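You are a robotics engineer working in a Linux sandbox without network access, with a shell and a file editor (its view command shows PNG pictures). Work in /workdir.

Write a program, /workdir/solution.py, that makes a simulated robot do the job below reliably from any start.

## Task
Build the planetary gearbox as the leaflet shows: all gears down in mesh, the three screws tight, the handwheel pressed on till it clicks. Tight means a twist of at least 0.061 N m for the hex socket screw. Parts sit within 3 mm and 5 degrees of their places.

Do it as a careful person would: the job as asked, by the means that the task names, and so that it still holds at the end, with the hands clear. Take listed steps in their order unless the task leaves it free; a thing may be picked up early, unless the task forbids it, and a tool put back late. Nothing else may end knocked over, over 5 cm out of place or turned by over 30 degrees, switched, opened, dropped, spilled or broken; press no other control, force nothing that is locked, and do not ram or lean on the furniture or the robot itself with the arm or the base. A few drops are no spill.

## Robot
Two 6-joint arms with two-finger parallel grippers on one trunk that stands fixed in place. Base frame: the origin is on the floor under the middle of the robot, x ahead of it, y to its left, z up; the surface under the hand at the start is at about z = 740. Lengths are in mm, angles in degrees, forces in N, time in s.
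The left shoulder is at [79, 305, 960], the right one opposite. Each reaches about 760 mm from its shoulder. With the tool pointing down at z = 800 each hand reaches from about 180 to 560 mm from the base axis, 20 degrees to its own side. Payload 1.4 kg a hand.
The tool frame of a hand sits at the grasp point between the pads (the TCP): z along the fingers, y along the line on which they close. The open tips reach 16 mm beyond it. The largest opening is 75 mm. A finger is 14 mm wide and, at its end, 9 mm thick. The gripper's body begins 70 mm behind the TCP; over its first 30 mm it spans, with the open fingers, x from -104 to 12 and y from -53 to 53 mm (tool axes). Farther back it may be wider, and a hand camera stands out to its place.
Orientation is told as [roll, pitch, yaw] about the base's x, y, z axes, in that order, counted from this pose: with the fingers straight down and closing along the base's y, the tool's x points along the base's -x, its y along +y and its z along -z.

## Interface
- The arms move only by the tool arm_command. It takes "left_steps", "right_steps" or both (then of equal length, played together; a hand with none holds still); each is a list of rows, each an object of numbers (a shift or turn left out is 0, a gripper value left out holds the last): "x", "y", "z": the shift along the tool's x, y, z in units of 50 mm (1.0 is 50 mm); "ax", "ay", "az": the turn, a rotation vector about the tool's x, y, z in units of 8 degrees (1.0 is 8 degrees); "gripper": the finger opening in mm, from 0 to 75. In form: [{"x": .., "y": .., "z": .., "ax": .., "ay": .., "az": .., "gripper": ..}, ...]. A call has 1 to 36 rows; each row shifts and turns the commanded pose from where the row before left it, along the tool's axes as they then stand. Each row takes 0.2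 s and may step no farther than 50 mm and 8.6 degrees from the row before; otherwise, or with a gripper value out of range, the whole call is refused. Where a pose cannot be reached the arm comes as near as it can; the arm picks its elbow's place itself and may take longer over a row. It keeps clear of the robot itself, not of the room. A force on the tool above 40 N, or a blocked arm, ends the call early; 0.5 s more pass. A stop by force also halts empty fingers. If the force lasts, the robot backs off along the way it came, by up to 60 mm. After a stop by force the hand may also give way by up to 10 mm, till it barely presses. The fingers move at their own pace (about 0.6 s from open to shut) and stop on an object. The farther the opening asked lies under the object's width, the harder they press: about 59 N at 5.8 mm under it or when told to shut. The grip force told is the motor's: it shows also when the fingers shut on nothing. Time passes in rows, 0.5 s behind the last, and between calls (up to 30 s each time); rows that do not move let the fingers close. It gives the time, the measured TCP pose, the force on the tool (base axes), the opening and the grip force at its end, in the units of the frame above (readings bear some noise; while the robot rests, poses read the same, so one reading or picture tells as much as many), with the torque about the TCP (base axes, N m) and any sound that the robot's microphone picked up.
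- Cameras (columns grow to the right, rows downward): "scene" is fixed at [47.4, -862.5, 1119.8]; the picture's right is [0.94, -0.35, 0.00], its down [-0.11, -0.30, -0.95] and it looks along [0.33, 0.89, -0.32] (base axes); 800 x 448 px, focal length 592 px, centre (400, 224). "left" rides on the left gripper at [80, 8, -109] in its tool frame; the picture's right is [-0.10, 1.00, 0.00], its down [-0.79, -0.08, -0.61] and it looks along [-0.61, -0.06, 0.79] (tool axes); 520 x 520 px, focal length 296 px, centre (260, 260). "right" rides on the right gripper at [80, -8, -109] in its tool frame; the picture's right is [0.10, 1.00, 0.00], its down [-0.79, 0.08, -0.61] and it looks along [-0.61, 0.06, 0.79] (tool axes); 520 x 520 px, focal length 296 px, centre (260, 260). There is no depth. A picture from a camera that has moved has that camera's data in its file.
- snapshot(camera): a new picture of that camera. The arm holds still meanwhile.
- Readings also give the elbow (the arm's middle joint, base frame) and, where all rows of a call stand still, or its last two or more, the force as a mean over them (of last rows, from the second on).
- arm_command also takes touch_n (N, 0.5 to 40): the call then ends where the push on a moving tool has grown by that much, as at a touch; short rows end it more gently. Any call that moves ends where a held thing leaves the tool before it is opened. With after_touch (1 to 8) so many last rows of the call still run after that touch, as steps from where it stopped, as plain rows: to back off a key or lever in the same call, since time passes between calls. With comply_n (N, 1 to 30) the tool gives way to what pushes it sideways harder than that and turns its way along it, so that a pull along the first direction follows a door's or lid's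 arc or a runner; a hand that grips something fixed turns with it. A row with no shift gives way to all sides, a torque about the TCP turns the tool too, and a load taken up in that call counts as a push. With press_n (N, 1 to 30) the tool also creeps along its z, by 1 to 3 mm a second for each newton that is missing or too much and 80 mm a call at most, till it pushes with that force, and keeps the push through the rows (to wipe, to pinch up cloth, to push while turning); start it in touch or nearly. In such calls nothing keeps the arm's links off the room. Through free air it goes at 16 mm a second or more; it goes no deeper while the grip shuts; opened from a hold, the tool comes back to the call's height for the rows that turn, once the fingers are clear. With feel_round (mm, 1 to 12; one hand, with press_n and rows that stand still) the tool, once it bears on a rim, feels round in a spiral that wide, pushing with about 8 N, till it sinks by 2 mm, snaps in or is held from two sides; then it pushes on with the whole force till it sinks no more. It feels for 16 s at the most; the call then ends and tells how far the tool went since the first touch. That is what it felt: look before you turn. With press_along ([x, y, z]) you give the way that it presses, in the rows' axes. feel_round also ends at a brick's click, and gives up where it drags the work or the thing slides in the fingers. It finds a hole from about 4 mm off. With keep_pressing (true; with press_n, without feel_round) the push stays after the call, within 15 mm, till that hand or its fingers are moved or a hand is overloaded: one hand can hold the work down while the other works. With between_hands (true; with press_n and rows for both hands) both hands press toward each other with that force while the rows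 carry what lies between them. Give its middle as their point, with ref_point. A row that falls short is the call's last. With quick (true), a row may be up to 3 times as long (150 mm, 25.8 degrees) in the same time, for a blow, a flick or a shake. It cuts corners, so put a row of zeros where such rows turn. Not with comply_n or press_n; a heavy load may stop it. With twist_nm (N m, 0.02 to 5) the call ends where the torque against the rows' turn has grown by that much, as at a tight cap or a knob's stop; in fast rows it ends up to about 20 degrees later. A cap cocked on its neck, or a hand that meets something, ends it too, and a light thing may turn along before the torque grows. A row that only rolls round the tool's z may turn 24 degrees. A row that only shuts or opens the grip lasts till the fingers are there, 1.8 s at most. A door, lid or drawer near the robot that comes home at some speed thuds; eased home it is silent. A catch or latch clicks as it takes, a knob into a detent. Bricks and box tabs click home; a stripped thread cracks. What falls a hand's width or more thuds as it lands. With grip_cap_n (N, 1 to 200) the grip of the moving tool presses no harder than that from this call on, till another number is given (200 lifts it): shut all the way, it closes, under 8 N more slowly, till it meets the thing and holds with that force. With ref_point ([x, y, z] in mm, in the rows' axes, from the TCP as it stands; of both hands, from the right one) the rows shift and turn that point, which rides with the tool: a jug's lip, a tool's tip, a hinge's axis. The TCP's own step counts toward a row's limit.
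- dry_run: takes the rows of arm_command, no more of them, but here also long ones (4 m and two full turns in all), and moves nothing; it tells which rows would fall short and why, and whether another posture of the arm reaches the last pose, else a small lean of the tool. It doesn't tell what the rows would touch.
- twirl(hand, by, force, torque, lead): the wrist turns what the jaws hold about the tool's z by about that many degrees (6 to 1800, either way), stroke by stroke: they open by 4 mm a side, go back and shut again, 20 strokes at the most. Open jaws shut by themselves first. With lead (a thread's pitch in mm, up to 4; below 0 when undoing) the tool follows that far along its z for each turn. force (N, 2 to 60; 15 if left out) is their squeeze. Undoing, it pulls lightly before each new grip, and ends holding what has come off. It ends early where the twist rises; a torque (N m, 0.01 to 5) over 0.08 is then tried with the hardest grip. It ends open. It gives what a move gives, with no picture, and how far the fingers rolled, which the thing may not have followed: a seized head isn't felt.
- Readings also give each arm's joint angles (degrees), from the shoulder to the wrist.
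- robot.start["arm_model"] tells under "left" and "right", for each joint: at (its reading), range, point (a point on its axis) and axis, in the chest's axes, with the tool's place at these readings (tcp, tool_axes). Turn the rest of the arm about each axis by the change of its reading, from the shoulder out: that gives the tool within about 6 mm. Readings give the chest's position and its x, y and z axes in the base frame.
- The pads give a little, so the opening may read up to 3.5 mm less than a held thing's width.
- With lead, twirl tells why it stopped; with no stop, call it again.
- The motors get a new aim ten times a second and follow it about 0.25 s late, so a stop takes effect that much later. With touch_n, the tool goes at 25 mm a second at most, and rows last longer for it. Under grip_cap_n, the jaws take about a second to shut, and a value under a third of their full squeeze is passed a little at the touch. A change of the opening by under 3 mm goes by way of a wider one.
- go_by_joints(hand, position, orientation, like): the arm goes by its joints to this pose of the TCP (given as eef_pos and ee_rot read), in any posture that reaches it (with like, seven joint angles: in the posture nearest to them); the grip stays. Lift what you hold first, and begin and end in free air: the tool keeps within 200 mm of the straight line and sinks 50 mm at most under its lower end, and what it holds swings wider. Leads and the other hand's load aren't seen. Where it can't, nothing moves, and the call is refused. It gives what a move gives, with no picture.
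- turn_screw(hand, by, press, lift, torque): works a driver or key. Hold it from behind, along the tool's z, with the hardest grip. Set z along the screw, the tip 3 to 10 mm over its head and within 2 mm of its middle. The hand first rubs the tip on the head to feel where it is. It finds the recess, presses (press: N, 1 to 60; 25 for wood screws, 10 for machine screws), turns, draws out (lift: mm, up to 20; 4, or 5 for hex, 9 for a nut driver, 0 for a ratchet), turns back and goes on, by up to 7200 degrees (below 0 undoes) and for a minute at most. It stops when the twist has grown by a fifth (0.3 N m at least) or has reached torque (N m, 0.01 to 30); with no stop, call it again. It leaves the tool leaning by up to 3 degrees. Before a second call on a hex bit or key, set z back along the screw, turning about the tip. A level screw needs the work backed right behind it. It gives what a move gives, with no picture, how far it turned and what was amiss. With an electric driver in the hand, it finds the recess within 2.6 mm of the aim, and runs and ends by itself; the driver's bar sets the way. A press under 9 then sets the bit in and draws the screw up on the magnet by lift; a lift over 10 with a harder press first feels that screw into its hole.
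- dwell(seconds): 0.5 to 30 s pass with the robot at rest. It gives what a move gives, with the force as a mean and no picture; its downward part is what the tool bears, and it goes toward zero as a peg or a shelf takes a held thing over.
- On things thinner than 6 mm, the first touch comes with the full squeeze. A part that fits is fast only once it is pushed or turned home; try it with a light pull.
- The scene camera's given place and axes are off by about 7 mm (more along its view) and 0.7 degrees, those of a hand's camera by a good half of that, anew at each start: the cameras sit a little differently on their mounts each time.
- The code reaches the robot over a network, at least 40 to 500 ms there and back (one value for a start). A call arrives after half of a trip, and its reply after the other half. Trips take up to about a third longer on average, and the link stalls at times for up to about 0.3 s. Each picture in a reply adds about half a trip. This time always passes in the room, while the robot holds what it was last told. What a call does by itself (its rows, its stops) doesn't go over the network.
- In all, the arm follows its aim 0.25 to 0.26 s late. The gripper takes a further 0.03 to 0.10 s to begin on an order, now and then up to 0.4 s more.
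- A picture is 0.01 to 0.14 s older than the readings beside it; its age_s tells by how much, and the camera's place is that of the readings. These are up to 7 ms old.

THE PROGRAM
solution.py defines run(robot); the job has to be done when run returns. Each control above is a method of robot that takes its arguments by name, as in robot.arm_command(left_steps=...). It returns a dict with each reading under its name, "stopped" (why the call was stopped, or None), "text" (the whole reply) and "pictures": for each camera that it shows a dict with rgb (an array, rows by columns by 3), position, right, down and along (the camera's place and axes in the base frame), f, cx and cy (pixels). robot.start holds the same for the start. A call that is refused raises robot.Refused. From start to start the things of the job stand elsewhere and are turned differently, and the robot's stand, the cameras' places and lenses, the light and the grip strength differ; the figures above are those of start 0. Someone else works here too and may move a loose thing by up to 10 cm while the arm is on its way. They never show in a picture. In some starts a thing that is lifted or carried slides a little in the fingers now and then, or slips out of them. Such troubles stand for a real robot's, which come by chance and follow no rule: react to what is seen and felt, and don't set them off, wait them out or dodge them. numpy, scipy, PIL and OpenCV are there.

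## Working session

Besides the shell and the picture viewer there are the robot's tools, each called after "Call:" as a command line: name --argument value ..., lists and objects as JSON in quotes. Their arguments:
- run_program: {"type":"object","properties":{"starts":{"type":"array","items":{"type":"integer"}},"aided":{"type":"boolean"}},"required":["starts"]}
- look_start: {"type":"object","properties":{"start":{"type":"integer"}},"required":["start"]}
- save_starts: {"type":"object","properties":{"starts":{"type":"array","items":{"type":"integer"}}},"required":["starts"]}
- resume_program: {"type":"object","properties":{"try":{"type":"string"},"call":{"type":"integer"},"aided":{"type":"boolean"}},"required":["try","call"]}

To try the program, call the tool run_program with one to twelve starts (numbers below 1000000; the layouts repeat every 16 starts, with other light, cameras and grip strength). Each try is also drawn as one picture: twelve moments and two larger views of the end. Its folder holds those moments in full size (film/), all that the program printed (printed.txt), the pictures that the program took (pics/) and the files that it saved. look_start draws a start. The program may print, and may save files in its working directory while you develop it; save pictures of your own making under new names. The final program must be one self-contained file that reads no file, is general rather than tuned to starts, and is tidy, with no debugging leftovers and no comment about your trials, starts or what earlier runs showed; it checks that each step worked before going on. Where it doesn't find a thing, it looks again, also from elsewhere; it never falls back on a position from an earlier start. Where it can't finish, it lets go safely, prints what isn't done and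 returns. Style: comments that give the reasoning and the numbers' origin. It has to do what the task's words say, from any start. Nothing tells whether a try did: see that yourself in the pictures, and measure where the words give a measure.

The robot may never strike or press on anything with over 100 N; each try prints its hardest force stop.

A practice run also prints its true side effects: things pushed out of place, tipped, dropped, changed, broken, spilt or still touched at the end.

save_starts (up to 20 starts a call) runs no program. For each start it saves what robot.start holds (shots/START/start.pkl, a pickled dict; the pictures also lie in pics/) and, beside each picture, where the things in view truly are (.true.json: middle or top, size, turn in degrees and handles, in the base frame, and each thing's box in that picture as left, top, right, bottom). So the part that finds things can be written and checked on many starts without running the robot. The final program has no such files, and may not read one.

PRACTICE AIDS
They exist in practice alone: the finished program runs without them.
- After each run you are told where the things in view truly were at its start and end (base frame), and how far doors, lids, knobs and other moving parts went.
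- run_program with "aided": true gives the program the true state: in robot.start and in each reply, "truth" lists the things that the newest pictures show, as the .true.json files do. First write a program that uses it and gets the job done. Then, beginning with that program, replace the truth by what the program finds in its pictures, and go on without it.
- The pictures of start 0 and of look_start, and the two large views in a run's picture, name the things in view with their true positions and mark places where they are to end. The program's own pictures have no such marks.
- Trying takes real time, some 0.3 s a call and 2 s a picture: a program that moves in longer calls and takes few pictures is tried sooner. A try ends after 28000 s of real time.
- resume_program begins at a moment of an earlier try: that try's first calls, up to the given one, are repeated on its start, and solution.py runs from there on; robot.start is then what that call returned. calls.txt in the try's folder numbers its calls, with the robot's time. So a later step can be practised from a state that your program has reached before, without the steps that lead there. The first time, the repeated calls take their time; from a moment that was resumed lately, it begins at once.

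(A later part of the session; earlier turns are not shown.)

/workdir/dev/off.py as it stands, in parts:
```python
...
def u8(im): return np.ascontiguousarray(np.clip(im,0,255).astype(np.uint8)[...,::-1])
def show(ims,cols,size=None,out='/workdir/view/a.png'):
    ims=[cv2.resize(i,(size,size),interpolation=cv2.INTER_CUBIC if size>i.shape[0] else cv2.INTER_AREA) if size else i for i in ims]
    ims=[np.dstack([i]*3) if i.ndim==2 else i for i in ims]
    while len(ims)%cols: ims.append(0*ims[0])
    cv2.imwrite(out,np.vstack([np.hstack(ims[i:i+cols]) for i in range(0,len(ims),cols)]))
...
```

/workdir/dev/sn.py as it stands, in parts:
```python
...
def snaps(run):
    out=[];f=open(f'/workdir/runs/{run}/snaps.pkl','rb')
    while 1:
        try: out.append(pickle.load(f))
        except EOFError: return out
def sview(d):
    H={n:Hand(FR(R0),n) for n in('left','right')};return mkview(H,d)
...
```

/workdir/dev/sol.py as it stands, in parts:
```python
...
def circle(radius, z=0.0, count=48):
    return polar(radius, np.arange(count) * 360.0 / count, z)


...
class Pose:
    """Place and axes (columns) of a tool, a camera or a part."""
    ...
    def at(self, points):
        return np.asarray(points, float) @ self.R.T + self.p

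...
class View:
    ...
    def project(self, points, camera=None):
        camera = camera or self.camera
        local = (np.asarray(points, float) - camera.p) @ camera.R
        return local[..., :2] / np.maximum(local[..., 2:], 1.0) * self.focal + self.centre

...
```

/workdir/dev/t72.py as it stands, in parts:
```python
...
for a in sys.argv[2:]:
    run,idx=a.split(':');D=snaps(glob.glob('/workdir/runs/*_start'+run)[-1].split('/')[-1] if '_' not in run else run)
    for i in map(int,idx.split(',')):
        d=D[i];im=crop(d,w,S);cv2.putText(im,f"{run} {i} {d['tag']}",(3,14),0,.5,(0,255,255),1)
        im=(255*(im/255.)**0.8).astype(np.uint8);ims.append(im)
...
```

```bash
cd /workdir; sed -n 578,640p runs/035_start187/log.txt | cut -c1-170; echo ======; sed -n 812,905p runs/035_start184/log.txt | cut -c1-170
```

```text
 base [-0.1 -0.1 -0.0] 0.00 [0.1 0.1] 59 0
 keeper [0.8 0.4 26.5] -0.06 0.66 0.65
  regrip [-0.2 -0.1 0.5] 3.09 120.01 [1.0 0.1 1.2] t 1152.20
   stroke 1837.47 39.10 105 STOP -0.03 5.90 43.90
   # 105 head
 base [-0.1 0.1 -0.4] -0.00 [0.2 0.1] 61 0
 keeper [0.7 0.3 26.5] 0.04 0.68 0.84
  felt [-1.0 0.4 0.2] 5.20 120.05 [-1.7 3.0 4.0] t 1167.80
  head 0.16
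== tighten right 0 154 t 898.50
   # 106 head
 base [1.9 4.2 -2.4] 0.00 [0.0 -0.2] 43 0
 keeper [-0.3 -0.2 26.5] 0.25 0.47 0.93
  felt [-0.8 3.1 -0.1] 11.34 120.30 [1.8 2.1 4.5] t 1190.60
   # 107 head
 base [-0.3 0.2 -0.0] 0.00 [0.0 -0.2] 50 0
 keeper [-0.3 -0.2 26.5] 0.02 0.44 0.89
 spot [-8.1 2.8 2.7] 0.43
 base None
!! trouble the base is not where it was
 spot [-1.4 -5.0 2.7] 0.96
 base [-0.7 -3.6 2.5] -0.00 [0.0 -0.1] 65 0
 keeper [1.2 -0.1 26.5] -0.19 0.76 1.00
board [509.4 -251.1 740.0] 0.00 [510.5 -251.4 740.0] -0.94 0.86 [512.3 -249.2 740.0] -0.91 0.88 [510.6 -249.8 740.0] -0.96 0.89 [509.7 -247.4 740.0] -1.16 0.88
   judged screw [507.8 493.5 740.0] 0.00 0.66 0.62 0.37 0.84 6
   judged screw [447.2 494.8 740.0] 0.00 0.68 0.62 0.57 0.60 6
   judged lying screw [506.6 623.7 740.0] -6.00 0.78 0.62 0.40 0.82 6
   judged lying screw [480.5 633.4 740.0] -120.00 0.67 0.63 0.74 0.67 5
   judged lying screw [461.0 624.9 740.0] 0.00 0.78 0.60 0.25 0.84 5
   judged screw [461.1 37.3 740.0] 0.00 0.00 -0.04 0.00 0.00 0
   judged screw [693.3 603.8 740.0] 0.00 0.70 0.66 5.84 0.34 4
   judged lying screw [706.5 627.7 740.0] -168.00 0.76 0.74 4.51 0.58 3
   judged lying screw [695.1 570.4 740.0] -168.00 0.60 0.58 5.16 0.41 4
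stock handwheel [597.7 -93.3 740.0] 1.65 0.00
== tighten right 0 154 t 1234.80
   # 108 head
 base [0.6 3.7 -2.4] 0.00 [0.0 -0.2] 41 0
 keeper [-0.3 -0.1 26.5] 0.31 0.46 0.91
  felt [-1.5 2.1 -0.1] 11.27 120.42 [-0.4 0.6 4.0] t 1302.10
   # 109 head
 base [-0.1 -0.0 -0.5] 0.00 [0.0 -0.3] 51 0
 keeper [-0.2 -0.1 26.5] -0.02 0.45 0.90
  felt [-0.7 -0.6 -0.4] 11.40 120.41 [-0.3 0.0 4.1] t 1309.20
   # 110 head
 base [-0.1 0.2 0.3] 0.00 [0.0 -0.3] 50 0
 keeper [-0.3 0.1 26.5] 0.30 0.40 0.96
 spot [-8.4 3.5 3.0] 0.41
 base None
!! trouble the base is not where it was
 spot [-1.5 -4.8 3.0] 0.96
 base [-0.5 -3.9 2.5] -0.00 [0.0 -0.1] 62 0
 keeper [1.2 -0.2 26.5] -0.31 0.76 1.00
board [509.1 -251.7 740.0] 0.00 [510.7 -251.9 740.0] -1.03 0.87 [511.8 -250.0 740.0] -1.05 0.89 [510.5 -249.7 740.0] -1.07 0.89 [509.3 -247.3 740.0] -1.25 0.87
   judged screw [507.8 493.5 740.0] 0.00 0.67 0.66 0.39 0.84 6
   judged screw [447.2 494.8 740.0] 0.00 0.67 0.61 0.53 0.63 6
   judged lying screw [461.3 625.9 740.0] 0.00 0.79 0.60 0.32 0.85 5
   judged lying screw [507.8 625.5 740.0] -6.00 0.74 0.61 0.45 0.83 5
   judged lying screw [484.7 640.0 740.0] 84.00 0.70 0.57 1.32 0.69 4
   judged lying screw [514.9 -424.6 740.0] 72.00 0.46 0.39 0.81 0.03 6
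stock handwheel [597.9 -93.5 740.0] 1.55 0.00
== tighten right 0 154 t 1354.20
   # 111 head
 base [0.5 3.9 -2.0] 0.00 [0.0 -0.2] 40 0
======
 base [-0.2 0.1 -0.1] 0.00 [0.1 -0.1] 59 0
 keeper [0.1 -0.2 26.5] 0.06 0.69 0.89
  regrip [-0.2 -0.3 -0.1] 3.49 120.10 [-0.3 -0.7 1.5] t 1716.10
   stroke 1855.63 20.87 42.00 STOP -0.03 6.10 41.70
   # 155 head
 base [0.6 0.9 -0.6] 0.00 [0.0 -0.1] 59 0
 keeper [0.2 -0.1 26.5] 0.16 0.74 0.92
  felt [-0.3 0.1 0.2] 6.34 120.26 [-0.4 -0.2 10.7] t 1729.40
  head 0.19
== tighten right -7 35 t 1734.70
   # 156 head
 base [-0.6 -0.1 -0.2] -0.00 [-0.0 -0.0] 24 0
 keeper [0.6 -0.2 26.5] 0.19 0.70 0.72
  felt [0.4 -0.1 1.1] 10.29 120.44 [-0.7 -1.1 11.5] t 1744.70
   # 157 head
 base [-1.1 -0.3 0.7] 0.00 [-0.0 -0.1] 26 0
 keeper [0.8 -0.2 26.5] 0.04 0.70 0.57
  regrip [0.8 0.1 -0.6] 6.47 120.48 [-0.9 0.0 1.2] t 1751.70
   stroke 0.00 27.57 28.00  0.04 6.10 42.90
   # 158 head
 base [-0.0 0.4 0.2] -0.00 [-0.0 -0.0] 22 0
 keeper [0.9 -0.2 26.5] -0.01 0.70 0.57
  regrip [-0.2 -0.2 0.5] 7.29 120.47 [0.2 -0.6 0.6] t 1762.80
   stroke 27.57 27.78 28.00  0.03 6.70 43.90
   # 159 head
 base None
 spot [11.1 0.5 -0.0] 0.40
 base None
!! trouble the base is not where it was
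 spot [9.0 -0.6 -0.0] 0.79
 base None
 spot [5.4 -4.6 -0.0] 0.78
 base [1.1 -1.7 4.8] -0.00 [0.0 0.0] 28 0
 keeper [-0.7 2.1 26.5] -0.13 0.78 0.96
board [365.1 -393.9 740.0] 0.00 [364.3 -395.5 740.0] -0.97 0.79 [364.6 -396.7 740.0] -0.78 0.76 [365.1 -396.3 740.0] -0.08 0.91 [365.2 -394.8 740.0] -0.01 0.94
   judged lying screw [355.5 349.5 740.0] -6.00 0.76 0.70 0.26 0.55 6
   judged lying screw [347.8 478.4 740.0] -168.00 0.73 0.69 0.28 0.69 6
   judged lying screw [294.7 347.9 740.0] 0.00 0.79 0.66 0.38 0.68 6
   judged lying screw [326.1 494.0 740.0] 84.00 0.79 0.66 0.72 0.64 4
   judged lying screw [305.6 478.8 740.0] 0.00 0.82 0.74 0.21 0.71 4
   judged screw [556.5 461.3 740.0] 0.00 0.61 0.58 8.60 0.39 6
   judged lying screw [419.8 603.0 740.0] 24.00 0.68 0.62 2.91 0.60 4
   judged screw [564.9 431.4 740.0] 0.00 0.49 0.42 7.25 0.43 6
   judged screw [520.9 405.3 740.0] 0.00 0.59 0.53 3.26 0.27 6
   judged screw [262.0 -171.1 740.0] 0.00 0.00 -0.04 0.00 0.00 0
stock handwheel [197.9 -369.1 740.0] 1.87 0.00
== tighten right -7 28 t 1806.70
   # 160 head
 base [-0.7 1.7 -5.1] 0.00 [-0.0 -0.0] 21 0
 keeper [0.5 -0.2 26.5] 0.11 0.70 0.74
  felt [0.4 -1.7 -4.1] 9.88 120.45 [1.1 -0.3 3.9] t 1872.50
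   # 161 head
 base [0.6 -0.1 -0.5] 0.00 [-0.0 -0.0] 21 0
 keeper [0.5 -0.2 26.5] -0.08 0.70 0.70
  felt [-0.3 -0.0 -0.2] 10.14 120.36 [-0.5 -0.2 10.8] t 1878.70
   # 162 head
 base [-1.1 0.2 0.9] 0.00 [-0.0 -0.0] 25 0
 keeper [0.8 -0.2 26.5] 0.06 0.69 0.57
  regrip [0.5 -0.4 -0.5] 6.25 120.42 [0.1 0.3 1.5] t 1885.70
   stroke 55.35 21.07 21.00  0.05 6.30 46.60
   # 163 head
 base [0.3 0.2 -0.2] 0.00 [-0.0 -0.0] 23 0
 keeper [0.8 -0.2 26.5] 0.02 0.69 0.57
  regrip [-0.2 -0.3 0.6] 7.48 120.45 [0.0 0.7 1.1] t 1896.50
   stroke 76.42 21.00 21.00  0.05 6.20 47.00
   # 164 head
 base None
 spot [1.3 2.9 -0.0] 0.41
 base None
!! trouble the base is not where it was
 spot [8.0 -0.6 -0.0] 0.79
 base None
 spot [5.3 -4.6 -0.0] 0.77
 base [1.1 -1.7 4.2] -0.00 [0.0 0.0] 30 0
 keeper [-0.6 1.9 26.5] -0.18 0.78 0.96
board [364.9 -394.0 740.0] 0.00 [366.9 -395.6 740.0] 0.16 0.79 [365.8 -396.4 740.0] -0.13 0.79 [364.9 -396.5 740.0] -0.02 0.92 [365.2 -394.7 740.0] -0.03 0.94
   judged lying screw [355.7 349.4 740.0] -12.00 0.74 0.66 0.27 0.51 6
   judged lying screw [348.7 477.7 740.0] 0.00 0.82 0.69 0.25 0.65 6
   judged lying screw [294.9 348.1 740.0] 0.00 0.79 0.64 0.36 0.69 6
   judged lying screw [326.1 493.9 740.0] 84.00 0.80 0.66 0.69 0.64 4
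   judged lying screw [304.0 479.7 740.0] 168.00 0.80 0.74 0.22 0.67 4
   judged screw [559.0 472.0 740.0] 0.00 0.57 0.56 8.91 0.50 6
   judged lying screw [413.0 601.8 740.0] 180.00 0.70 0.62 1.99 0.59 5
   judged screw [566.5 432.6 740.0] 0.00 0.44 0.38 6.40 0.14 6
   judged screw [560.3 457.3 740.0] 0.00 0.57 0.57 7.47 0.51 6
   judged lying screw [530.6 418.9 740.0] -180.00 0.53 0.50 4.94 0.17 6
   judged lying screw [523.1 438.3 740.0] -174.00 0.46 0.45 5.25 0.15 6
   judged lying screw [293.1 -234.6 740.0] 72.00 0.68 0.64 2.84 0.60 2
stock handwheel [197.8 -369.2 740.0] 1.65 0.00
== tighten right -7 28 t 1940.50
   # 165 head
 base [-0.6 1.4 -4.5] 0.00 [-0.0 -0.0] 20 0
 keeper [0.5 -0.2 26.5] 0.07 0.70 0.74
  felt [0.4 -1.4 -3.4] 9.87 120.34 [-1.1 -0.1 5.8] t 2006.40
```

```bash
cd /workdir; sed -n 572,650p runs/035_start182/log.txt | cut -c1-170 | grep -v stock; echo ...; sed -n 706,805p runs/035_start182/log.txt | cut -c1-170 | grep -v stock
```

```text
 keeper [0.3 -0.3 26.5] -0.03 0.76 0.99
  regrip [1.0 -0.6 -0.4] 3.40 86.59 [0.3 -0.2 0.7] t 1346.00
   stroke 1893.38 24.46 105 STOP -0.02 6.20 39.90
   # 105 head
 base [-0.3 0.5 -0.3] 0.00 [0.1 0.0] 34 0
 keeper [0.2 -0.3 26.5] -0.25 0.80 0.83
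  felt [-1.3 -0.4 -0.1] 6.01 86.34 [1.2 0.0 5.9] t 1363.80
  head -0.11
== tighten right 0 161 t 1370.20
   # 106 head
 base [-0.1 -0.6 -0.5] -0.00 [0.0 -0.0] 27 0
 keeper [0.7 0.1 26.5] 0.06 0.75 0.78
  felt [2.2 0.1 0.4] 9.83 86.40 [0.9 0.6 7.9] t 1383.10
   # 107 head
 base None
 spot [5.4 -0.8 1.3] 0.56
 base None
!! trouble the base is not where it was
 spot [6.5 0.5 1.3] 0.84
 base [1.3 0.6 1.0] -0.00 [0.0 -0.0] 67 0
 keeper [0.1 -0.1 26.5] -0.08 0.82 1.00
board [417.0 -336.2 740.0] 0.00 [416.1 -338.0 740.0] -0.96 0.74 [419.5 -337.1 740.0] 0.09 0.72 [418.9 -338.3 740.0] 0.55 0.83 [417.3 -338.5 740.0] 0.33 0.87
   judged lying screw [340.4 405.3 740.0] 6.00 0.77 0.74 0.33 0.76 6
   judged lying screw [393.9 534.8 740.0] 0.00 0.81 0.75 0.35 0.84 6
   judged lying screw [401.2 406.2 740.0] 6.00 0.73 0.64 0.32 0.76 6
   judged lying screw [348.6 535.2 740.0] 0.00 0.82 0.66 0.25 0.85 4
   judged lying screw [370.6 549.8 740.0] 84.00 0.75 0.64 0.88 0.68 4
   judged screw [579.4 526.7 740.0] 0.00 0.56 0.55 7.02 0.42 6
   judged screw [577.3 484.0 740.0] 0.00 0.56 0.55 5.47 0.37 6
   judged screw [607.9 527.2 740.0] 0.00 0.61 0.53 15.17 0.59 6
   judged screw [577.6 533.5 740.0] 0.00 0.60 0.58 5.32 0.39 6
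   judged lying screw [342.3 -386.5 740.0] 72.00 0.65 0.65 2.83 0.64 2
   judged screw [608.2 543.1 740.0] 0.00 0.65 0.59 15.11 0.62 5
   judged lying screw [588.6 559.0 740.0] -162.00 0.57 0.55 9.71 0.39 6
== tighten right 0 161 t 1439.70
   # 108 head
 base None
 spot [2.3 1.9 0.3] 0.56
 base [-1.2 -1.1 -2.3] -0.00 [0.1 -0.0] 26 0
 keeper [1.9 0.8 26.5] 0.20 0.74 0.79
  felt [1.3 -0.9 -0.0] 11.23 86.52 [0.4 -0.2 7.0] t 1518.30
   # 109 head
 base [-0.3 0.3 2.1] 0.00 [0.0 -0.0] 30 0
 keeper [-0.1 0.0 26.5] -0.48 0.73 0.57
  regrip [-0.2 -0.6 -1.6] 5.00 86.04 [-0.1 -0.1 0.3] t 1527.60
   stroke 0.00 153.76 154.00  0.00 6.80 44.50
   # 110 head
 base [0.1 0.4 0.3] 0.00 [0.1 0.0] 28 0
 keeper [-0.6 -0.3 26.5] 0.18 0.73 0.59
  regrip [0.0 -0.5 0.4] 6.38 86.22 [1.0 -0.4 1.0] t 1546.60
   stroke 153.76 153.39 154.00  0.07 6.40 47.60
   # 111 head
 base [0.3 -0.5 -0.6] -0.00 [0.0 -0.0] 28 0
 keeper [0.1 0.1 26.5] 0.15 0.75 0.59
  regrip [0.9 1.5 0.9] 7.05 86.36 [0.6 -0.6 1.8] t 1565.40
   # 112 head
 base None
 spot [5.6 -0.5 0.7] 0.56
 base None
!! trouble the base is not where it was
 spot [6.6 0.2 0.7] 0.85
 base [1.5 0.2 0.4] -0.00 [0.0 -0.0] 67 0
 keeper [0.1 -0.1 26.5] 0.12 0.83 1.00
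board [417.2 -336.7 740.0] 0.00 [417.9 -337.7 740.0] 0.13 0.77 [420.0 -336.8 740.0] 0.05 0.72 [417.8 -338.0 740.0] 0.32 0.80 [417.4 -337.9 740.0] 0.52 0.88
   judged lying screw [340.1 405.6 740.0] 6.00 0.77 0.73 0.32 0.76 6
   judged lying screw [393.6 535.3 740.0] 0.00 0.81 0.75 0.35 0.83 6
   judged lying screw [401.7 406.4 740.0] 0.00 0.75 0.65 0.32 0.73 6
   judged lying screw [348.2 535.7 740.0] 0.00 0.81 0.66 0.27 0.86 4
   judged screw [623.5 561.5 740.0] 0.00 0.69 0.61 11.88 0.63 4
   judged lying screw [370.2 550.5 740.0] 84.00 0.76 0.63 0.88 0.68 4
   judged screw [579.0 526.4 740.0] 0.00 0.60 0.59 5.23 0.47 6
   judged screw [579.2 486.2 740.0] 0.00 0.59 0.54 5.47 0.57 5
   judged lying screw [330.1 -393.3 740.0] -168.00 0.65 0.59 3.85 0.50 2
   judged screw [573.8 507.3 740.0] 0.00 0.58 0.54 5.74 0.08 6
   judged screw [609.6 527.2 740.0] 0.00 0.60 0.57 16.04 0.64 4
   judged screw [623.1 499.2 740.0] 0.00 0.66 0.59 11.77 0.65 3
== tighten right 0 161 t 1619.70
...
 keeper [1.4 0.8 26.5] 0.21 0.71 0.57
  regrip [0.9 0.5 0.3] 5.42 86.80 [0.6 -0.3 1.1] t 1861.50
   stroke 1382.96 153.51 154.00  0.02 6.10 46.40
   # 125 head
 base [-0.1 0.5 1.1] 0.00 [0.1 -0.0] 29 0
 keeper [0.5 0.3 26.5] -0.10 0.73 0.56
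  regrip [0.1 -0.6 -0.4] 3.41 86.70 [0.5 0.3 0.8] t 1880.70
   stroke 1536.47 153.58 154.00  0.05 6.90 43.90
   # 126 head
 base None
 spot [5.8 -0.6 0.8] 0.55
 base None
!! trouble the base is not where it was
 spot [6.7 -0.0 0.8] 0.86
 base [1.6 0.4 0.4] 0.00 [0.0 -0.0] 69 0
 keeper [0.0 -0.0 26.5] 0.13 0.83 1.00
board [417.5 -336.5 740.0] 0.00 [418.1 -337.6 740.0] 0.12 0.77 [418.0 -336.9 740.0] -0.69 0.71 [417.8 -337.1 740.0] 0.57 0.83 [417.7 -337.7 740.0] 0.57 0.88
   judged lying screw [340.4 405.2 740.0] 0.00 0.79 0.73 0.29 0.77 6
   judged lying screw [393.7 535.3 740.0] 0.00 0.81 0.75 0.34 0.84 6
   judged lying screw [401.7 406.5 740.0] 0.00 0.76 0.65 0.33 0.69 6
   judged lying screw [348.3 535.8 740.0] 0.00 0.81 0.66 0.28 0.86 4
   judged lying screw [370.3 550.4 740.0] 90.00 0.75 0.64 0.86 0.68 4
   judged screw [572.4 509.1 740.0] 0.00 0.57 0.55 6.20 0.58 6
   judged screw [624.0 499.6 740.0] 0.00 0.67 0.60 11.49 0.66 3
   judged screw [578.3 538.2 740.0] 0.00 0.61 0.58 4.45 0.03 6
   judged screw [571.8 459.6 740.0] 0.00 0.59 0.55 2.23 0.10 6
   judged screw [579.1 486.7 740.0] 0.00 0.57 0.52 5.25 0.37 6
   judged lying screw [330.3 -393.0 740.0] -168.00 0.64 0.61 3.92 0.50 2
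   judged screw [604.1 471.0 740.0] 0.00 0.54 0.52 13.42 0.61 3
== tighten right 0 161 t 1947.40
   # 127 head
 base [-1.6 0.0 -0.3] 0.00 [0.1 -0.0] 26 0
 keeper [0.0 -0.1 26.5] 0.02 0.75 0.76
  felt [0.3 -1.5 0.2] 5.73 86.85 [-0.4 0.3 7.3] t 2026.40
   # 128 head
 base [0.1 -0.7 -0.3] 0.00 [0.1 -0.0] 26 0
 keeper [0.6 0.4 26.5] -0.19 0.74 0.57
  regrip [1.1 1.1 -0.8] 3.11 86.66 [1.1 0.6 2.3] t 2034.80
   stroke 1690.05 104.88 105  0.01 6.60 43.80
   # 129 head
 base None
 spot [5.3 0.2 1.0] 0.54
 base None
!! trouble the base is not where it was
 spot [6.4 0.5 1.0] 0.85
 base [1.3 0.9 1.0] 0.00 [0.0 -0.0] 69 0
 keeper [-0.0 0.0 26.5] 0.16 0.84 1.00
board [417.1 -336.5 740.0] 0.00 [417.9 -337.6 740.0] -0.12 0.77 [418.2 -337.0 740.0] -0.55 0.71 [418.1 -338.0 740.0] 0.39 0.85 [416.8 -338.2 740.0] 0.29 0.87
   judged lying screw [338.8 404.5 740.0] -168.00 0.76 0.73 0.31 0.71 6
   judged lying screw [393.4 535.0 740.0] 0.00 0.80 0.75 0.36 0.84 6
   judged lying screw [401.5 406.5 740.0] 0.00 0.74 0.66 0.32 0.70 6
   judged lying screw [348.3 535.6 740.0] 0.00 0.81 0.67 0.25 0.86 4
   judged lying screw [370.3 550.2 740.0] 84.00 0.74 0.63 0.87 0.68 4
   judged screw [567.1 463.4 740.0] 0.00 0.64 0.56 2.57 0.10 6
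   judged screw [572.1 508.6 740.0] 0.00 0.57 0.55 6.10 0.46 6
   judged screw [338.6 -388.2 740.0] 0.00 0.66 0.64 3.98 0.61 2
   judged screw [577.5 538.7 740.0] 0.00 0.64 0.59 5.00 0.04 5
   judged screw [578.5 485.9 740.0] 0.00 0.58 0.50 5.17 0.28 6
   judged screw [336.3 367.9 740.0] 0.00 0.57 0.53 3.86 0.62 6
   judged lying screw [452.6 656.3 740.0] -174.00 0.68 0.58 3.17 0.65 4
== tighten right 0 161 t 2107.20
   # 130 head
 base [-1.5 -0.7 -1.5] 0.00 [0.1 -0.0] 22 0
 keeper [1.1 0.4 26.5] 0.07 0.74 0.73
  felt [0.6 -0.1 -0.2] 6.28 86.89 [-1.0 -0.2 6.4] t 2186.30
   # 131 head
 base [0.0 0.2 0.8] 0.00 [-0.0 -0.0] 29 0
 keeper [0.2 0.1 26.5] -0.23 0.74 0.55
  regrip [-0.5 0.8 -0.8] 2.71 86.66 [0.4 -0.2 2.2] t 2195.10
   stroke 1794.93 53.00 105 STOP 0.02 6.10 47.30
   # 132 head
 base [-0.2 -0.1 0.3] 0.00 [0.1 -0.0] 31 0
 keeper [-0.2 -0.0 26.5] -0.06 0.73 0.57
  regrip [0.5 -0.7 -0.5] 2.65 86.60 [0.9 0.0 1.6] t 2216.00
   stroke 1847.94 2.37 105 STOP 0.05 6.30 46.60
   # 133 head
 base [0.7 -0.1 0.0] 0.00 [0.0 0.0] 29 0
 keeper [-0.0 0.0 26.5] -0.26 0.73 0.57
  regrip [1.2 0.0 0.2] 3.36 86.34 [0.5 0.3 1.4] t 2230.00
   stroke 1850.30 1.99 105 STOP -0.01 6.20 47.30
   # 134 head
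 base [0.3 -0.2 -1.4] 0.00 [0.1 -0.0] 26 0
 keeper [1.3 0.5 26.5] 0.17 0.73 0.69
  felt [-0.1 1.9 -0.0] 6.50 86.52 [-0.5 0.0 6.6] t 2245.70
  head -0.01
== tighten right 7 84 t 2253.00
   # 135 head
 base [-0.5 1.3 1.3] -0.00 [0.3 -0.1] 58 0
 keeper [-0.6 0.4 26.5] -0.40 0.81 0.41
  felt [-1.1 -1.5 -6.4] 1.29 86.12 [-0.3 -0.6 1.2] t 2265.80
   # 136 head
 base [0.3 -0.3 -0.4] 0.00 [0.3 -0.0] 57 0
 keeper [-0.5 0.3 26.5] -0.10 0.82 0.42
  felt [-1.1 0.8 -1.3] 0.39 86.02 [0.4 -0.5 7.6] t 2273.40
!! trouble a screw is not in its hole
 spot [6.5 -0.5 0.8] 0.87
 base [1.4 -0.3 0.4] -0.00 [0.0 -0.0] 70 0
 keeper [-0.0 0.0 26.5] 0.43 0.84 1.00
```

```bash
cd /workdir/dev; cat > t100.py <<'E'
from sn import *
# full pictures of snaps with base rim overlay
ims=[]
for a in sys.argv[2:]:
    run,idx=a.split(':');D=snaps(glob.glob('/workdir/runs/*_start'+run)[-1].split('/')[-1])
    for i in map(int,idx.split(',')):
        d=D[i];v=sview(d);im=u8(v.rgb).copy()
        im=(255*(im/255.)**0.8).astype(np.uint8)
        if d['pose']:
            for x,y in v.project(Pose(*d['pose']).at(circle(4,15,10))): cv2.circle(im,(int(x),int(y)),0,(0,255,0),2)
        im=np.ascontiguousarray(im[::-1,::-1]);cv2.putText(im,f"{run} {i} {d['tag']}",(3,14),0,.5,(0,255,255),1);ims.append(im)
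show(ims,int(sys.argv[1]))
E
python3 t100.py 3 187:106,107 184:159 182:107,135,136; cat off.py | head -60
```

```text
from sol import *
import glob,sys
class FR:
    def __init__(s,r): s.start=r
R0=pickle.load(open('/workdir/shots/0/start.pkl','rb'))
def thaw(state):
    H={}
    for d in state['hands']:
        h=Hand(FR(R0),d['name']);h.offsets=d['offsets'];h.mount=Pose(*d['mount']);H[h.name]=h;h.sightings=[(q,Pose(p,R)) for q,p,R in d["sightings"]];h._f=d["fingers"]
    return H
def mkview(H,d):
    v=View.__new__(View);v.hand=H[d['hand']];v.raw=(d['rgb'] if 'rgb' in d else cv2.imdecode(d['jpg'],1)[...,::-1].copy());v.q=d['q'];v.opening=d['opening'];v.focal=d['focal'];v.centre=d['centre'];v.size=np.array([520,520]);v.tints={};v.sighted={}
    if 'offsets' in d: v.hand.offsets=d['offsets'];v.hand.mount=Pose(*d['mount'])
    v.update();return v
def load(path):
    S,H,V=_load(path)
    for h in H.values():
        own=[v for v in V if v.hand is h];h.fingers=own[0],h._f
        h.gains=wood_gains(own[:4])
    return S,H,V
def _load(path):
    S=pickle.load(open(path,'rb'));H=thaw(S['state']);return S,H,[mkview(H,d) for d in S['views']]
def u8(im): return np.ascontiguousarray(np.clip(im,0,255).astype(np.uint8)[...,::-1])
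def show(ims,cols,size=None,out='/workdir/view/a.png'):
    ims=[cv2.resize(i,(size,size),interpolation=cv2.INTER_CUBIC if size>i.shape[0] else cv2.INTER_AREA) if size else i for i in ims]
    ims=[np.dstack([i]*3) if i.ndim==2 else i for i in ims]
    while len(ims)%cols: ims.append(0*ims[0])
    cv2.imwrite(out,np.vstack([np.hstack(ims[i:i+cols]) for i in range(0,len(ims),cols)]))
def top(im): return np.ascontiguousarray(im.transpose(1,0,2)[::-1,::-1] if im.ndim==3 else im.T[::-1,::-1])
import json
def truth(s):
    T={}
    for f in glob.glob(f'/workdir/shots/{s%16}/pics/*.true.json'):
        d=json.load(open(f));d=d if isinstance(d,list) else d['things']
        for t in d: T[tuple(t['centre'])]=t
    return list(T.values())
def mkjob(path):
    S,H,V=load(path);j=Job(FR(R0));j.hands=[H['right'],H['left']];j.views=V;j.base=Pose(*S['state']['base']);return j

def stocked(run):
    j=mkjob(f'/workdir/runs/{run}/survey.pkl');j.refine();j.bench=Bench(j.views);j.take_stock()
    j.area=cv2.convexHull(np.float32([t.pose.p[:2] for t in j.loose]+[j.base.p[:2]]));return j
```

View /workdir/view/a.png

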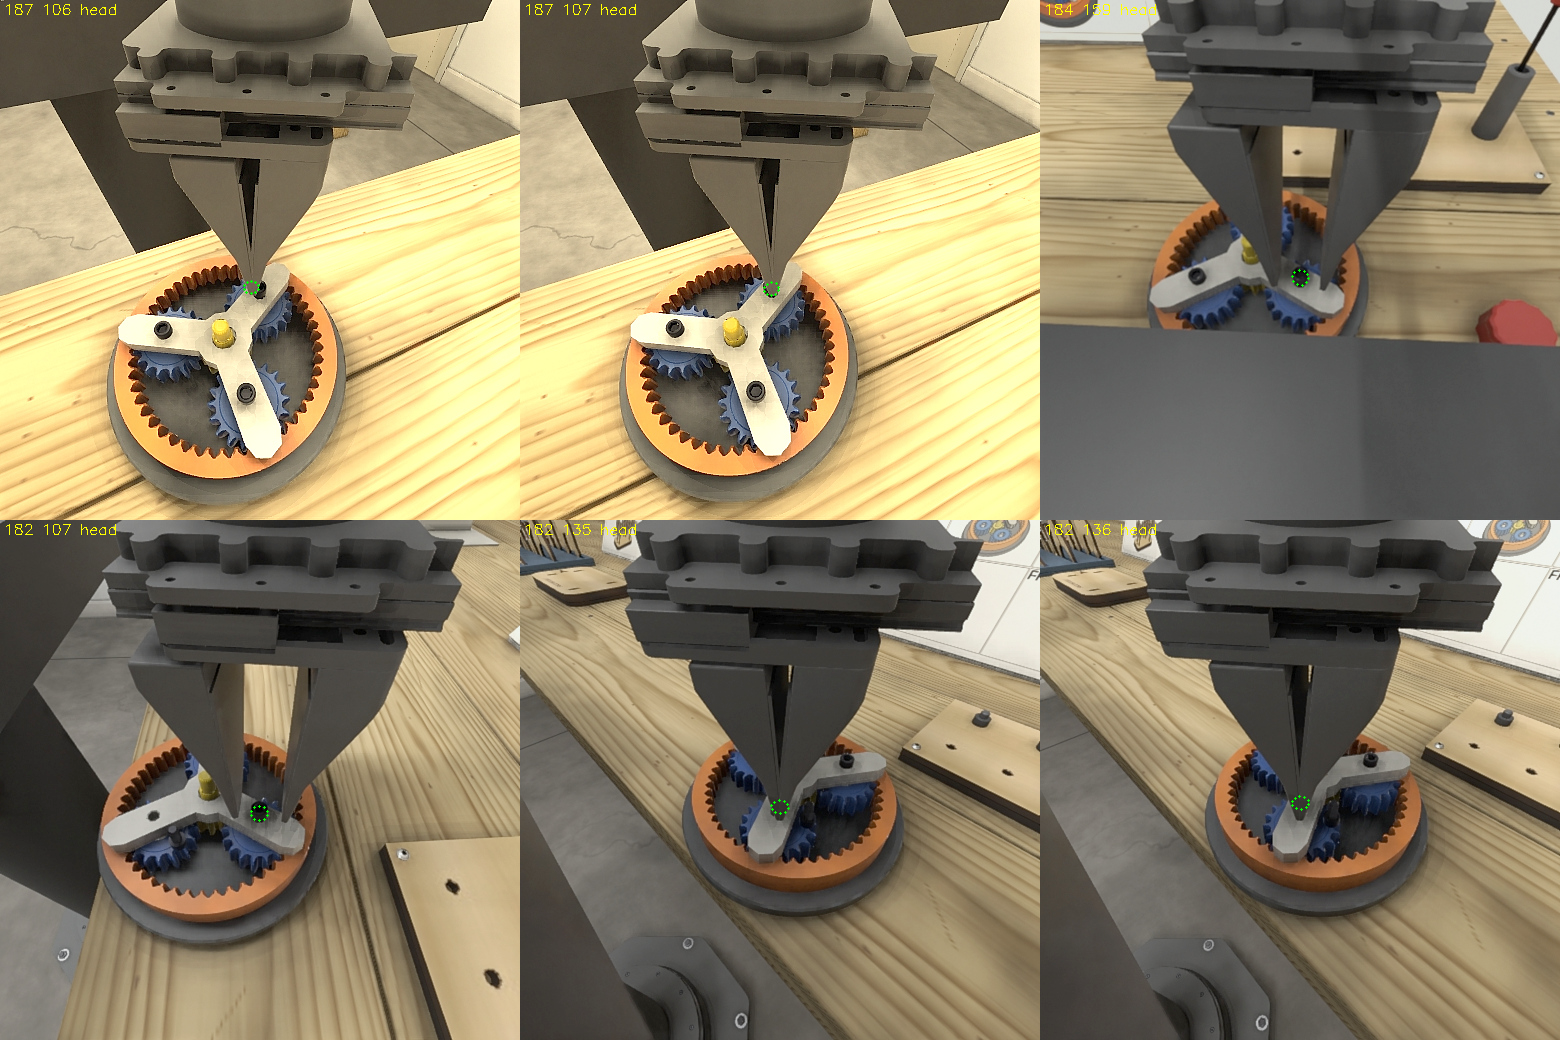

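```bash
cd /workdir; sed -n 365,472p runs/035_start182/log.txt | cut -c1-150 | grep -vE "stock|judged|^ base|^ keeper"
```

```text
 @ in [-0.9 -0.1 -0.1] [0.3 0.3 3.0]
 @ on [-1.4 -1.3 -0.1] 34.43 [0.3 0.3 3.0] 
 @ in [-0.7 -0.8 -0.3] [0.0 1.0 3.7]
 @ on [-0.5 -2.6 -0.3] 34.23 [0.0 1.0 3.7] 
 @ in [-0.8 -1.1 -0.3] [1.0 -0.1 3.2]
 @ on [0.7 -2.3 -0.3] 34.18 [1.0 -0.1 3.2] 
 @ trial [0.0 0.6 0.2] [0.6 -0.2 1.5]
   # 63 held
 held [-12.1 3.7 17.5] [6.0 2.8 -0.0] 0.00 0.57 0.21 6.70
   # 64 hole
 hole [2.4 -0.2 0.0] 0.27 False
 @ in [-0.6 -1.0 -0.2] [-1.0 1.5 2.8]
 @ on [1.7 -0.4 -0.2] 34.30 [-1.0 1.5 2.8] 
 @ in [-0.9 -0.4 -0.4] [1.6 -0.6 2.7]
 @ on [0.6 1.7 -0.4] 34.15 [1.6 -0.6 2.7] 
 @ in [-1.4 -1.9 -0.4] [2.2 -0.8 3.3]
 @ on [-1.3 0.0 -0.4] 34.11 [2.2 -0.8 3.3] 
 @ trial [-0.6 -0.2 -0.2] [0.0 1.6 1.2]
   # 65 held
 held [0.2 1.3 24.6] [-8.3 0.5 0.0] 0.00 0.70 0.59 6.70
  SLID 1.80
   # 66 hole
 hole [2.6 -0.6 0.0] 0.25 False
 @ in [-0.5 -0.1 -5.9] [-0.7 0.6 1.5]
 @ on [-1.7 -0.3 -5.9] 28.56 [-0.7 0.6 1.5] 
   # 67 after
 built screw [0.3 -1.0 0.0] 0.00 0.96 1.00
== screw [386.3 9.1 740.0] direct right 0 0.00 0.00 0.00 0.00 t 849.70
 refind screw [3.1 -0.1 0.0] 0.00 0.96 1.00 False
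   # 68 find
 touch [0.7 1.7 2.5] [0.5 -0.1 0.1] [2.2 1.0 7.0] 10.62 2.94
 refind screw [-1.7 0.8 0.0] 0.00 0.86 1.00 False
   # 69 find
 at grasp [-3.4 0.8 -10.3]
 at grasp [-0.9 0.1 2.4]
 at grasp [-0.9 -0.3 0.7]
 shut 6.80 51.60 [0.0 0.3 0.5]
   # 70 held
 held [0.3 -0.3 25.8] [-0.3 0.1 -0.0] 0.00 0.97 0.52 6.80
   # 71 held
 held [0.5 0.8 25.8] [-0.2 1.1 -0.0] 0.00 0.92 0.52 6.70
 @ trial [-0.8 0.2 0.3] [-0.2 -0.5 1.2]
   # 72 held
 held [0.3 0.4 25.8] [0.2 -0.4 0.0] 0.00 0.95 0.53 6.70
   # 73 hole
 hole [-0.4 -0.0 0.0] 0.67 True
 @ in [1.4 0.1 -0.5] [-1.1 -1.1 7.4]
 @ in [1.0 0.2 -5.7] [-0.4 -0.4 4.4]
 @ on [0.2 0.3 -6.1] 28.41 [-1.7 -0.4 9.1] 
   # 74 after
 built screw [-1.3 -0.6 -0.0] 0.00 0.93 1.00
== screw [536.4 -239.8 740.0] direct right 0 0.26 0.46 0.72 0.26 t 919.30
 refind screw [0.8 -1.9 0.0] 0.00 0.95 1.00 False
   # 75 find
 touch [1.3 0.1 0.4] [-0.1 -0.3 -0.2] [-0.1 -0.3 4.4] 11.00 0
 refind screw [0.4 -1.3 0.0] 0.00 0.82 1.00 False
   # 76 find
 at grasp [-1.7 0.7 -10.3]
 at grasp [-0.5 0.6 3.1]
 at grasp [-0.2 0.4 -0.7]
 shut 6.60 52.00 [0.2 0.8 2.1]
   # 77 held
 held [-1.8 -0.5 24.2] [1.4 0.3 -0.0] 0.00 0.99 0.52 6.60
   # 78 held
 held [-1.6 1.0 24.2] [-0.2 1.5 -0.0] 0.00 0.86 0.51 6.60
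 @ trial [-0.8 -0.0 0.5] [-0.6 -0.1 0.7]
   # 79 held
 held [-1.5 0.4 24.2] [-0.0 -0.6 0.0] 0.00 0.77 0.53 6.60
   # 80 hole
 hole [-0.8 -0.1 0.0] 0.61 True
 @ in [-0.3 -1.0 -0.6] [-0.2 -1.3 9.2]
 @ in [0.6 -1.0 -0.3] [-0.1 -1.8 10.6]
 @ on [0.7 -1.1 -0.2] 34.28 [0.4 -0.3 11.4] 
 @ in [0.2 0.7 -0.2] [-0.8 -2.0 11.0]
 @ on [-0.0 1.0 -0.3] 34.19 [-0.6 -0.8 11.7] 
 @ trial [0.5 -0.0 -0.4] [0.8 -0.1 0.7]
   # 81 held
 held [0.4 -0.0 23.6] [-1.5 -0.4 0.0] 0.00 0.75 0.52 6.60
  SLID 2.36
   # 82 hole
 hole [-0.9 -0.1 0.0] 0.65 True
 @ in [-1.8 -0.1 -2.6] [-0.4 -1.4 7.5]
 @ on [-3.7 -0.3 -3.0] 31.46 [2.1 -1.2 15.0] 
   # 83 after
 built screw [-4.3 -0.4 -0.0] -0.00 0.74 1.00
== tighten right 0 133 t 1006.30
```

```bash
cd /workdir; grep -vE "judged|^ base|^base" runs/035_start188/log.txt | cut -c1-150 | sed -n 1,95p
```

```text
board [514.4 -243.8 740.0] 0.00 [520.8 -238.9 740.0] 0.72 0.74 [520.2 -236.5 740.0] 0.47 0.79 [520.8 -237.9 740.0] 0.71 0.82 [520.9 -236.8 740.0] 0.65
stock ring gear [419.6 333.4 740.0] 2.97 0.00
stock keeper [559.9 110.5 740.0] 6.95 60.19
stock planet [590.6 3.6 740.0] 6.18 7.33
stock planet [539.7 332.6 740.0] 2.93 0.00
stock planet [575.0 243.9 740.0] 2.52 0.00
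stock handwheel [359.8 -122.4 740.0] 5.85 0.00
stock sun gear [449.6 190.3 740.0] 5.26 4.68
stock bearing [517.4 -141.3 752.0] 1.08 0.00
stock bearing [515.4 -193.9 752.0] 1.05 0.00
stock screw [535.5 9.7 740.0] 0.90 0.00
stock screw [452.0 -183.7 740.0] 0.78 0.00
stock screw [441.2 -145.3 740.0] 0.61 0.00
== bearing [517.4 -141.3 752.0] direct right 7 0.00 0.07 0.51 0.08 t 102.50
 pegs 18.72 22.13 0.45 False
 leaning 0.46 0.90
 refind bearing [-0.4 -1.1 0.0] 0.00 0.90 1.00 False
   # 0 find
 touch [1.1 0.1 -2.0] [0.4 0.0 0.1] [1.0 -0.9 4.9] 11.03 0
 pegs 18.40 23.48 0.46 False
 leaning 0.29 0.80
 refind bearing [-0.9 0.5 0.0] 0.00 0.80 1.00 False
   # 1 find
 at grasp [-0.7 1.2 -0.5]
 shut 20.00 57.40 [-1.9 -1.5 0.0]
   # 2 held
 held [1.1 -0.1 17.4] [1.4 -1.6 -0.0] 0.00 0.78 0.77 20.00
   # 3 held
 held [1.0 -0.0 17.4] [0.0 0.1 -0.0] 0.00 0.81 0.77 20.00
   # 4 held
 held [1.1 0.0 17.4] [-0.0 0.1 -0.0] 0.00 0.83 0.77 20.00
 @ trial [0.5 -1.8 34.4 -0.3 -0.3 0.0] [0.4 0.7 0.5 -0.4 0.0 0.0]
 @ in [-1.6 -0.4 23.3 -0.2 -0.2 0.2] [0.2 1.1 0.6] aside [0.0 0.0 0.0] -0.50 0 0.40
 @ on [-3.4 0.2 9.3 -0.2 -0.1 0.5] [-1.6 -0.6 10.2]
   # 5 after
 built bearing [-1.1 0.0 0.0] 0.00 0.71 1.00
== bearing [515.4 -193.9 752.0] direct right 0 4.21 0.03 4.89 4.21 t 168.10
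 touch [0.3 0.9 -2.2] [0.4 -0.3 -0.0] [0.7 0.5 4.3] 10.84 0
 at grasp [0.0 0.1 -0.5]
 shut 0.00 41.90 [0.4 0.2 -0.0]
!! trouble the bearing is not in the fingers
 spot [-1.5 -10.5 -0.4] 1.00
board [516.9 -244.0 740.0] 0.00 [519.4 -241.3 740.0] 0.49 0.77 [520.9 -239.8 740.0] 0.73 0.79 [521.5 -239.2 740.0] 0.55 0.80
stock ring gear [419.5 334.2 740.0] 3.24 0.00
stock keeper [557.9 111.1 740.0] 3.75 60.27
stock planet [589.1 2.7 740.0] 2.96 6.95
stock planet [540.2 332.6 740.0] 2.22 16.00
stock planet [573.7 243.9 740.0] 2.16 0.00
stock handwheel [359.8 -123.0 740.0] 5.42 0.00
stock sun gear [448.6 190.7 740.0] 4.46 5.18
stock screw [534.6 8.6 740.0] 0.88 0.00
stock screw [452.1 -185.1 740.0] 0.76 0.00
stock screw [441.2 -145.5 740.0] 0.69 0.00
!! trouble a bearing was not found
 spot [-1.5 4.5 3.9] 1.00
board [513.4 -244.4 740.0] 0.00 [519.9 -241.1 740.0] 0.48 0.78 [520.8 -239.3 740.0] 0.66 0.78 [521.1 -238.5 740.0] 0.49 0.82 [520.8 -236.9 740.0] 0.44
stock ring gear [419.5 334.2 740.0] 3.30 0.00
stock keeper [558.2 110.7 740.0] 2.99 60.25
stock planet [589.0 3.1 740.0] 2.89 5.45
stock planet [540.0 332.8 740.0] 2.29 0.00
stock planet [573.5 244.4 740.0] 1.86 0.00
stock handwheel [359.8 -123.2 740.0] 5.52 0.00
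stock sun gear [448.7 190.7 740.0] 4.55 5.59
stock screw [534.5 8.8 740.0] 0.90 0.00
stock screw [452.0 -185.0 740.0] 0.77 0.00
stock screw [441.1 -145.4 740.0] 0.65 0.00
!! trouble a bearing was not found
 spot [-1.4 -7.9 2.6] 1.00
board [513.5 -244.3 740.0] 0.00 [519.9 -241.2 740.0] 0.45 0.79 [521.0 -239.6 740.0] 0.60 0.79 [521.0 -238.4 740.0] 0.51 0.82 [520.8 -236.7 740.0] 0.48
stock ring gear [419.5 334.1 740.0] 3.29 0.00
stock keeper [558.2 110.6 740.0] 3.03 60.23
stock planet [589.0 3.2 740.0] 2.80 6.08
stock planet [540.0 332.6 740.0] 2.32 0.00
stock planet [573.6 244.4 740.0] 1.87 0.00
stock handwheel [359.7 -123.2 740.0] 5.53 0.00
stock sun gear [448.7 190.7 740.0] 4.54 5.65
stock screw [534.6 8.8 740.0] 0.88 0.00
stock screw [452.0 -184.6 740.0] 0.83 0.00
stock screw [441.2 -145.4 740.0] 0.65 0.00
!! trouble a bearing was not found
 spot [-2.9 1.5 3.7] 1.00
board [513.4 -244.6 740.0] 0.00 [519.8 -241.5 740.0] 0.48 0.78 [521.4 -239.3 740.0] 0.63 0.78 [521.6 -238.6 740.0] 0.68 0.81 [520.8 -236.8 740.0] 0.47
stock ring gear [419.5 334.1 740.0] 3.29 0.00
stock keeper [558.2 110.8 740.0] 3.01 60.27
stock planet [589.6 2.6 740.0] 2.57 6.41
stock planet [540.0 332.6 740.0] 2.29 0.00
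stock planet [573.4 244.3 740.0] 1.86 0.00
stock handwheel [359.8 -123.2 740.0] 5.53 0.00
stock sun gear [448.6 190.7 740.0] 4.52 5.81
stock screw [534.7 8.7 740.0] 0.88 0.00
stock screw [452.2 -185.0 740.0] 0.82 0.00
stock screw [441.1 -145.5 740.0] 0.68 0.00
!! trouble a bearing was not found
 spot [-4.6 -1.5 3.1] 1.00
board [513.9 -243.9 740.0] 0.00 [519.5 -241.7 740.0] 0.48 0.78 [521.1 -239.2 740.0] 0.69 0.79 [521.8 -238.8 740.0] 0.75 0.82 [520.4 -236.7 740.0] 0.50
```

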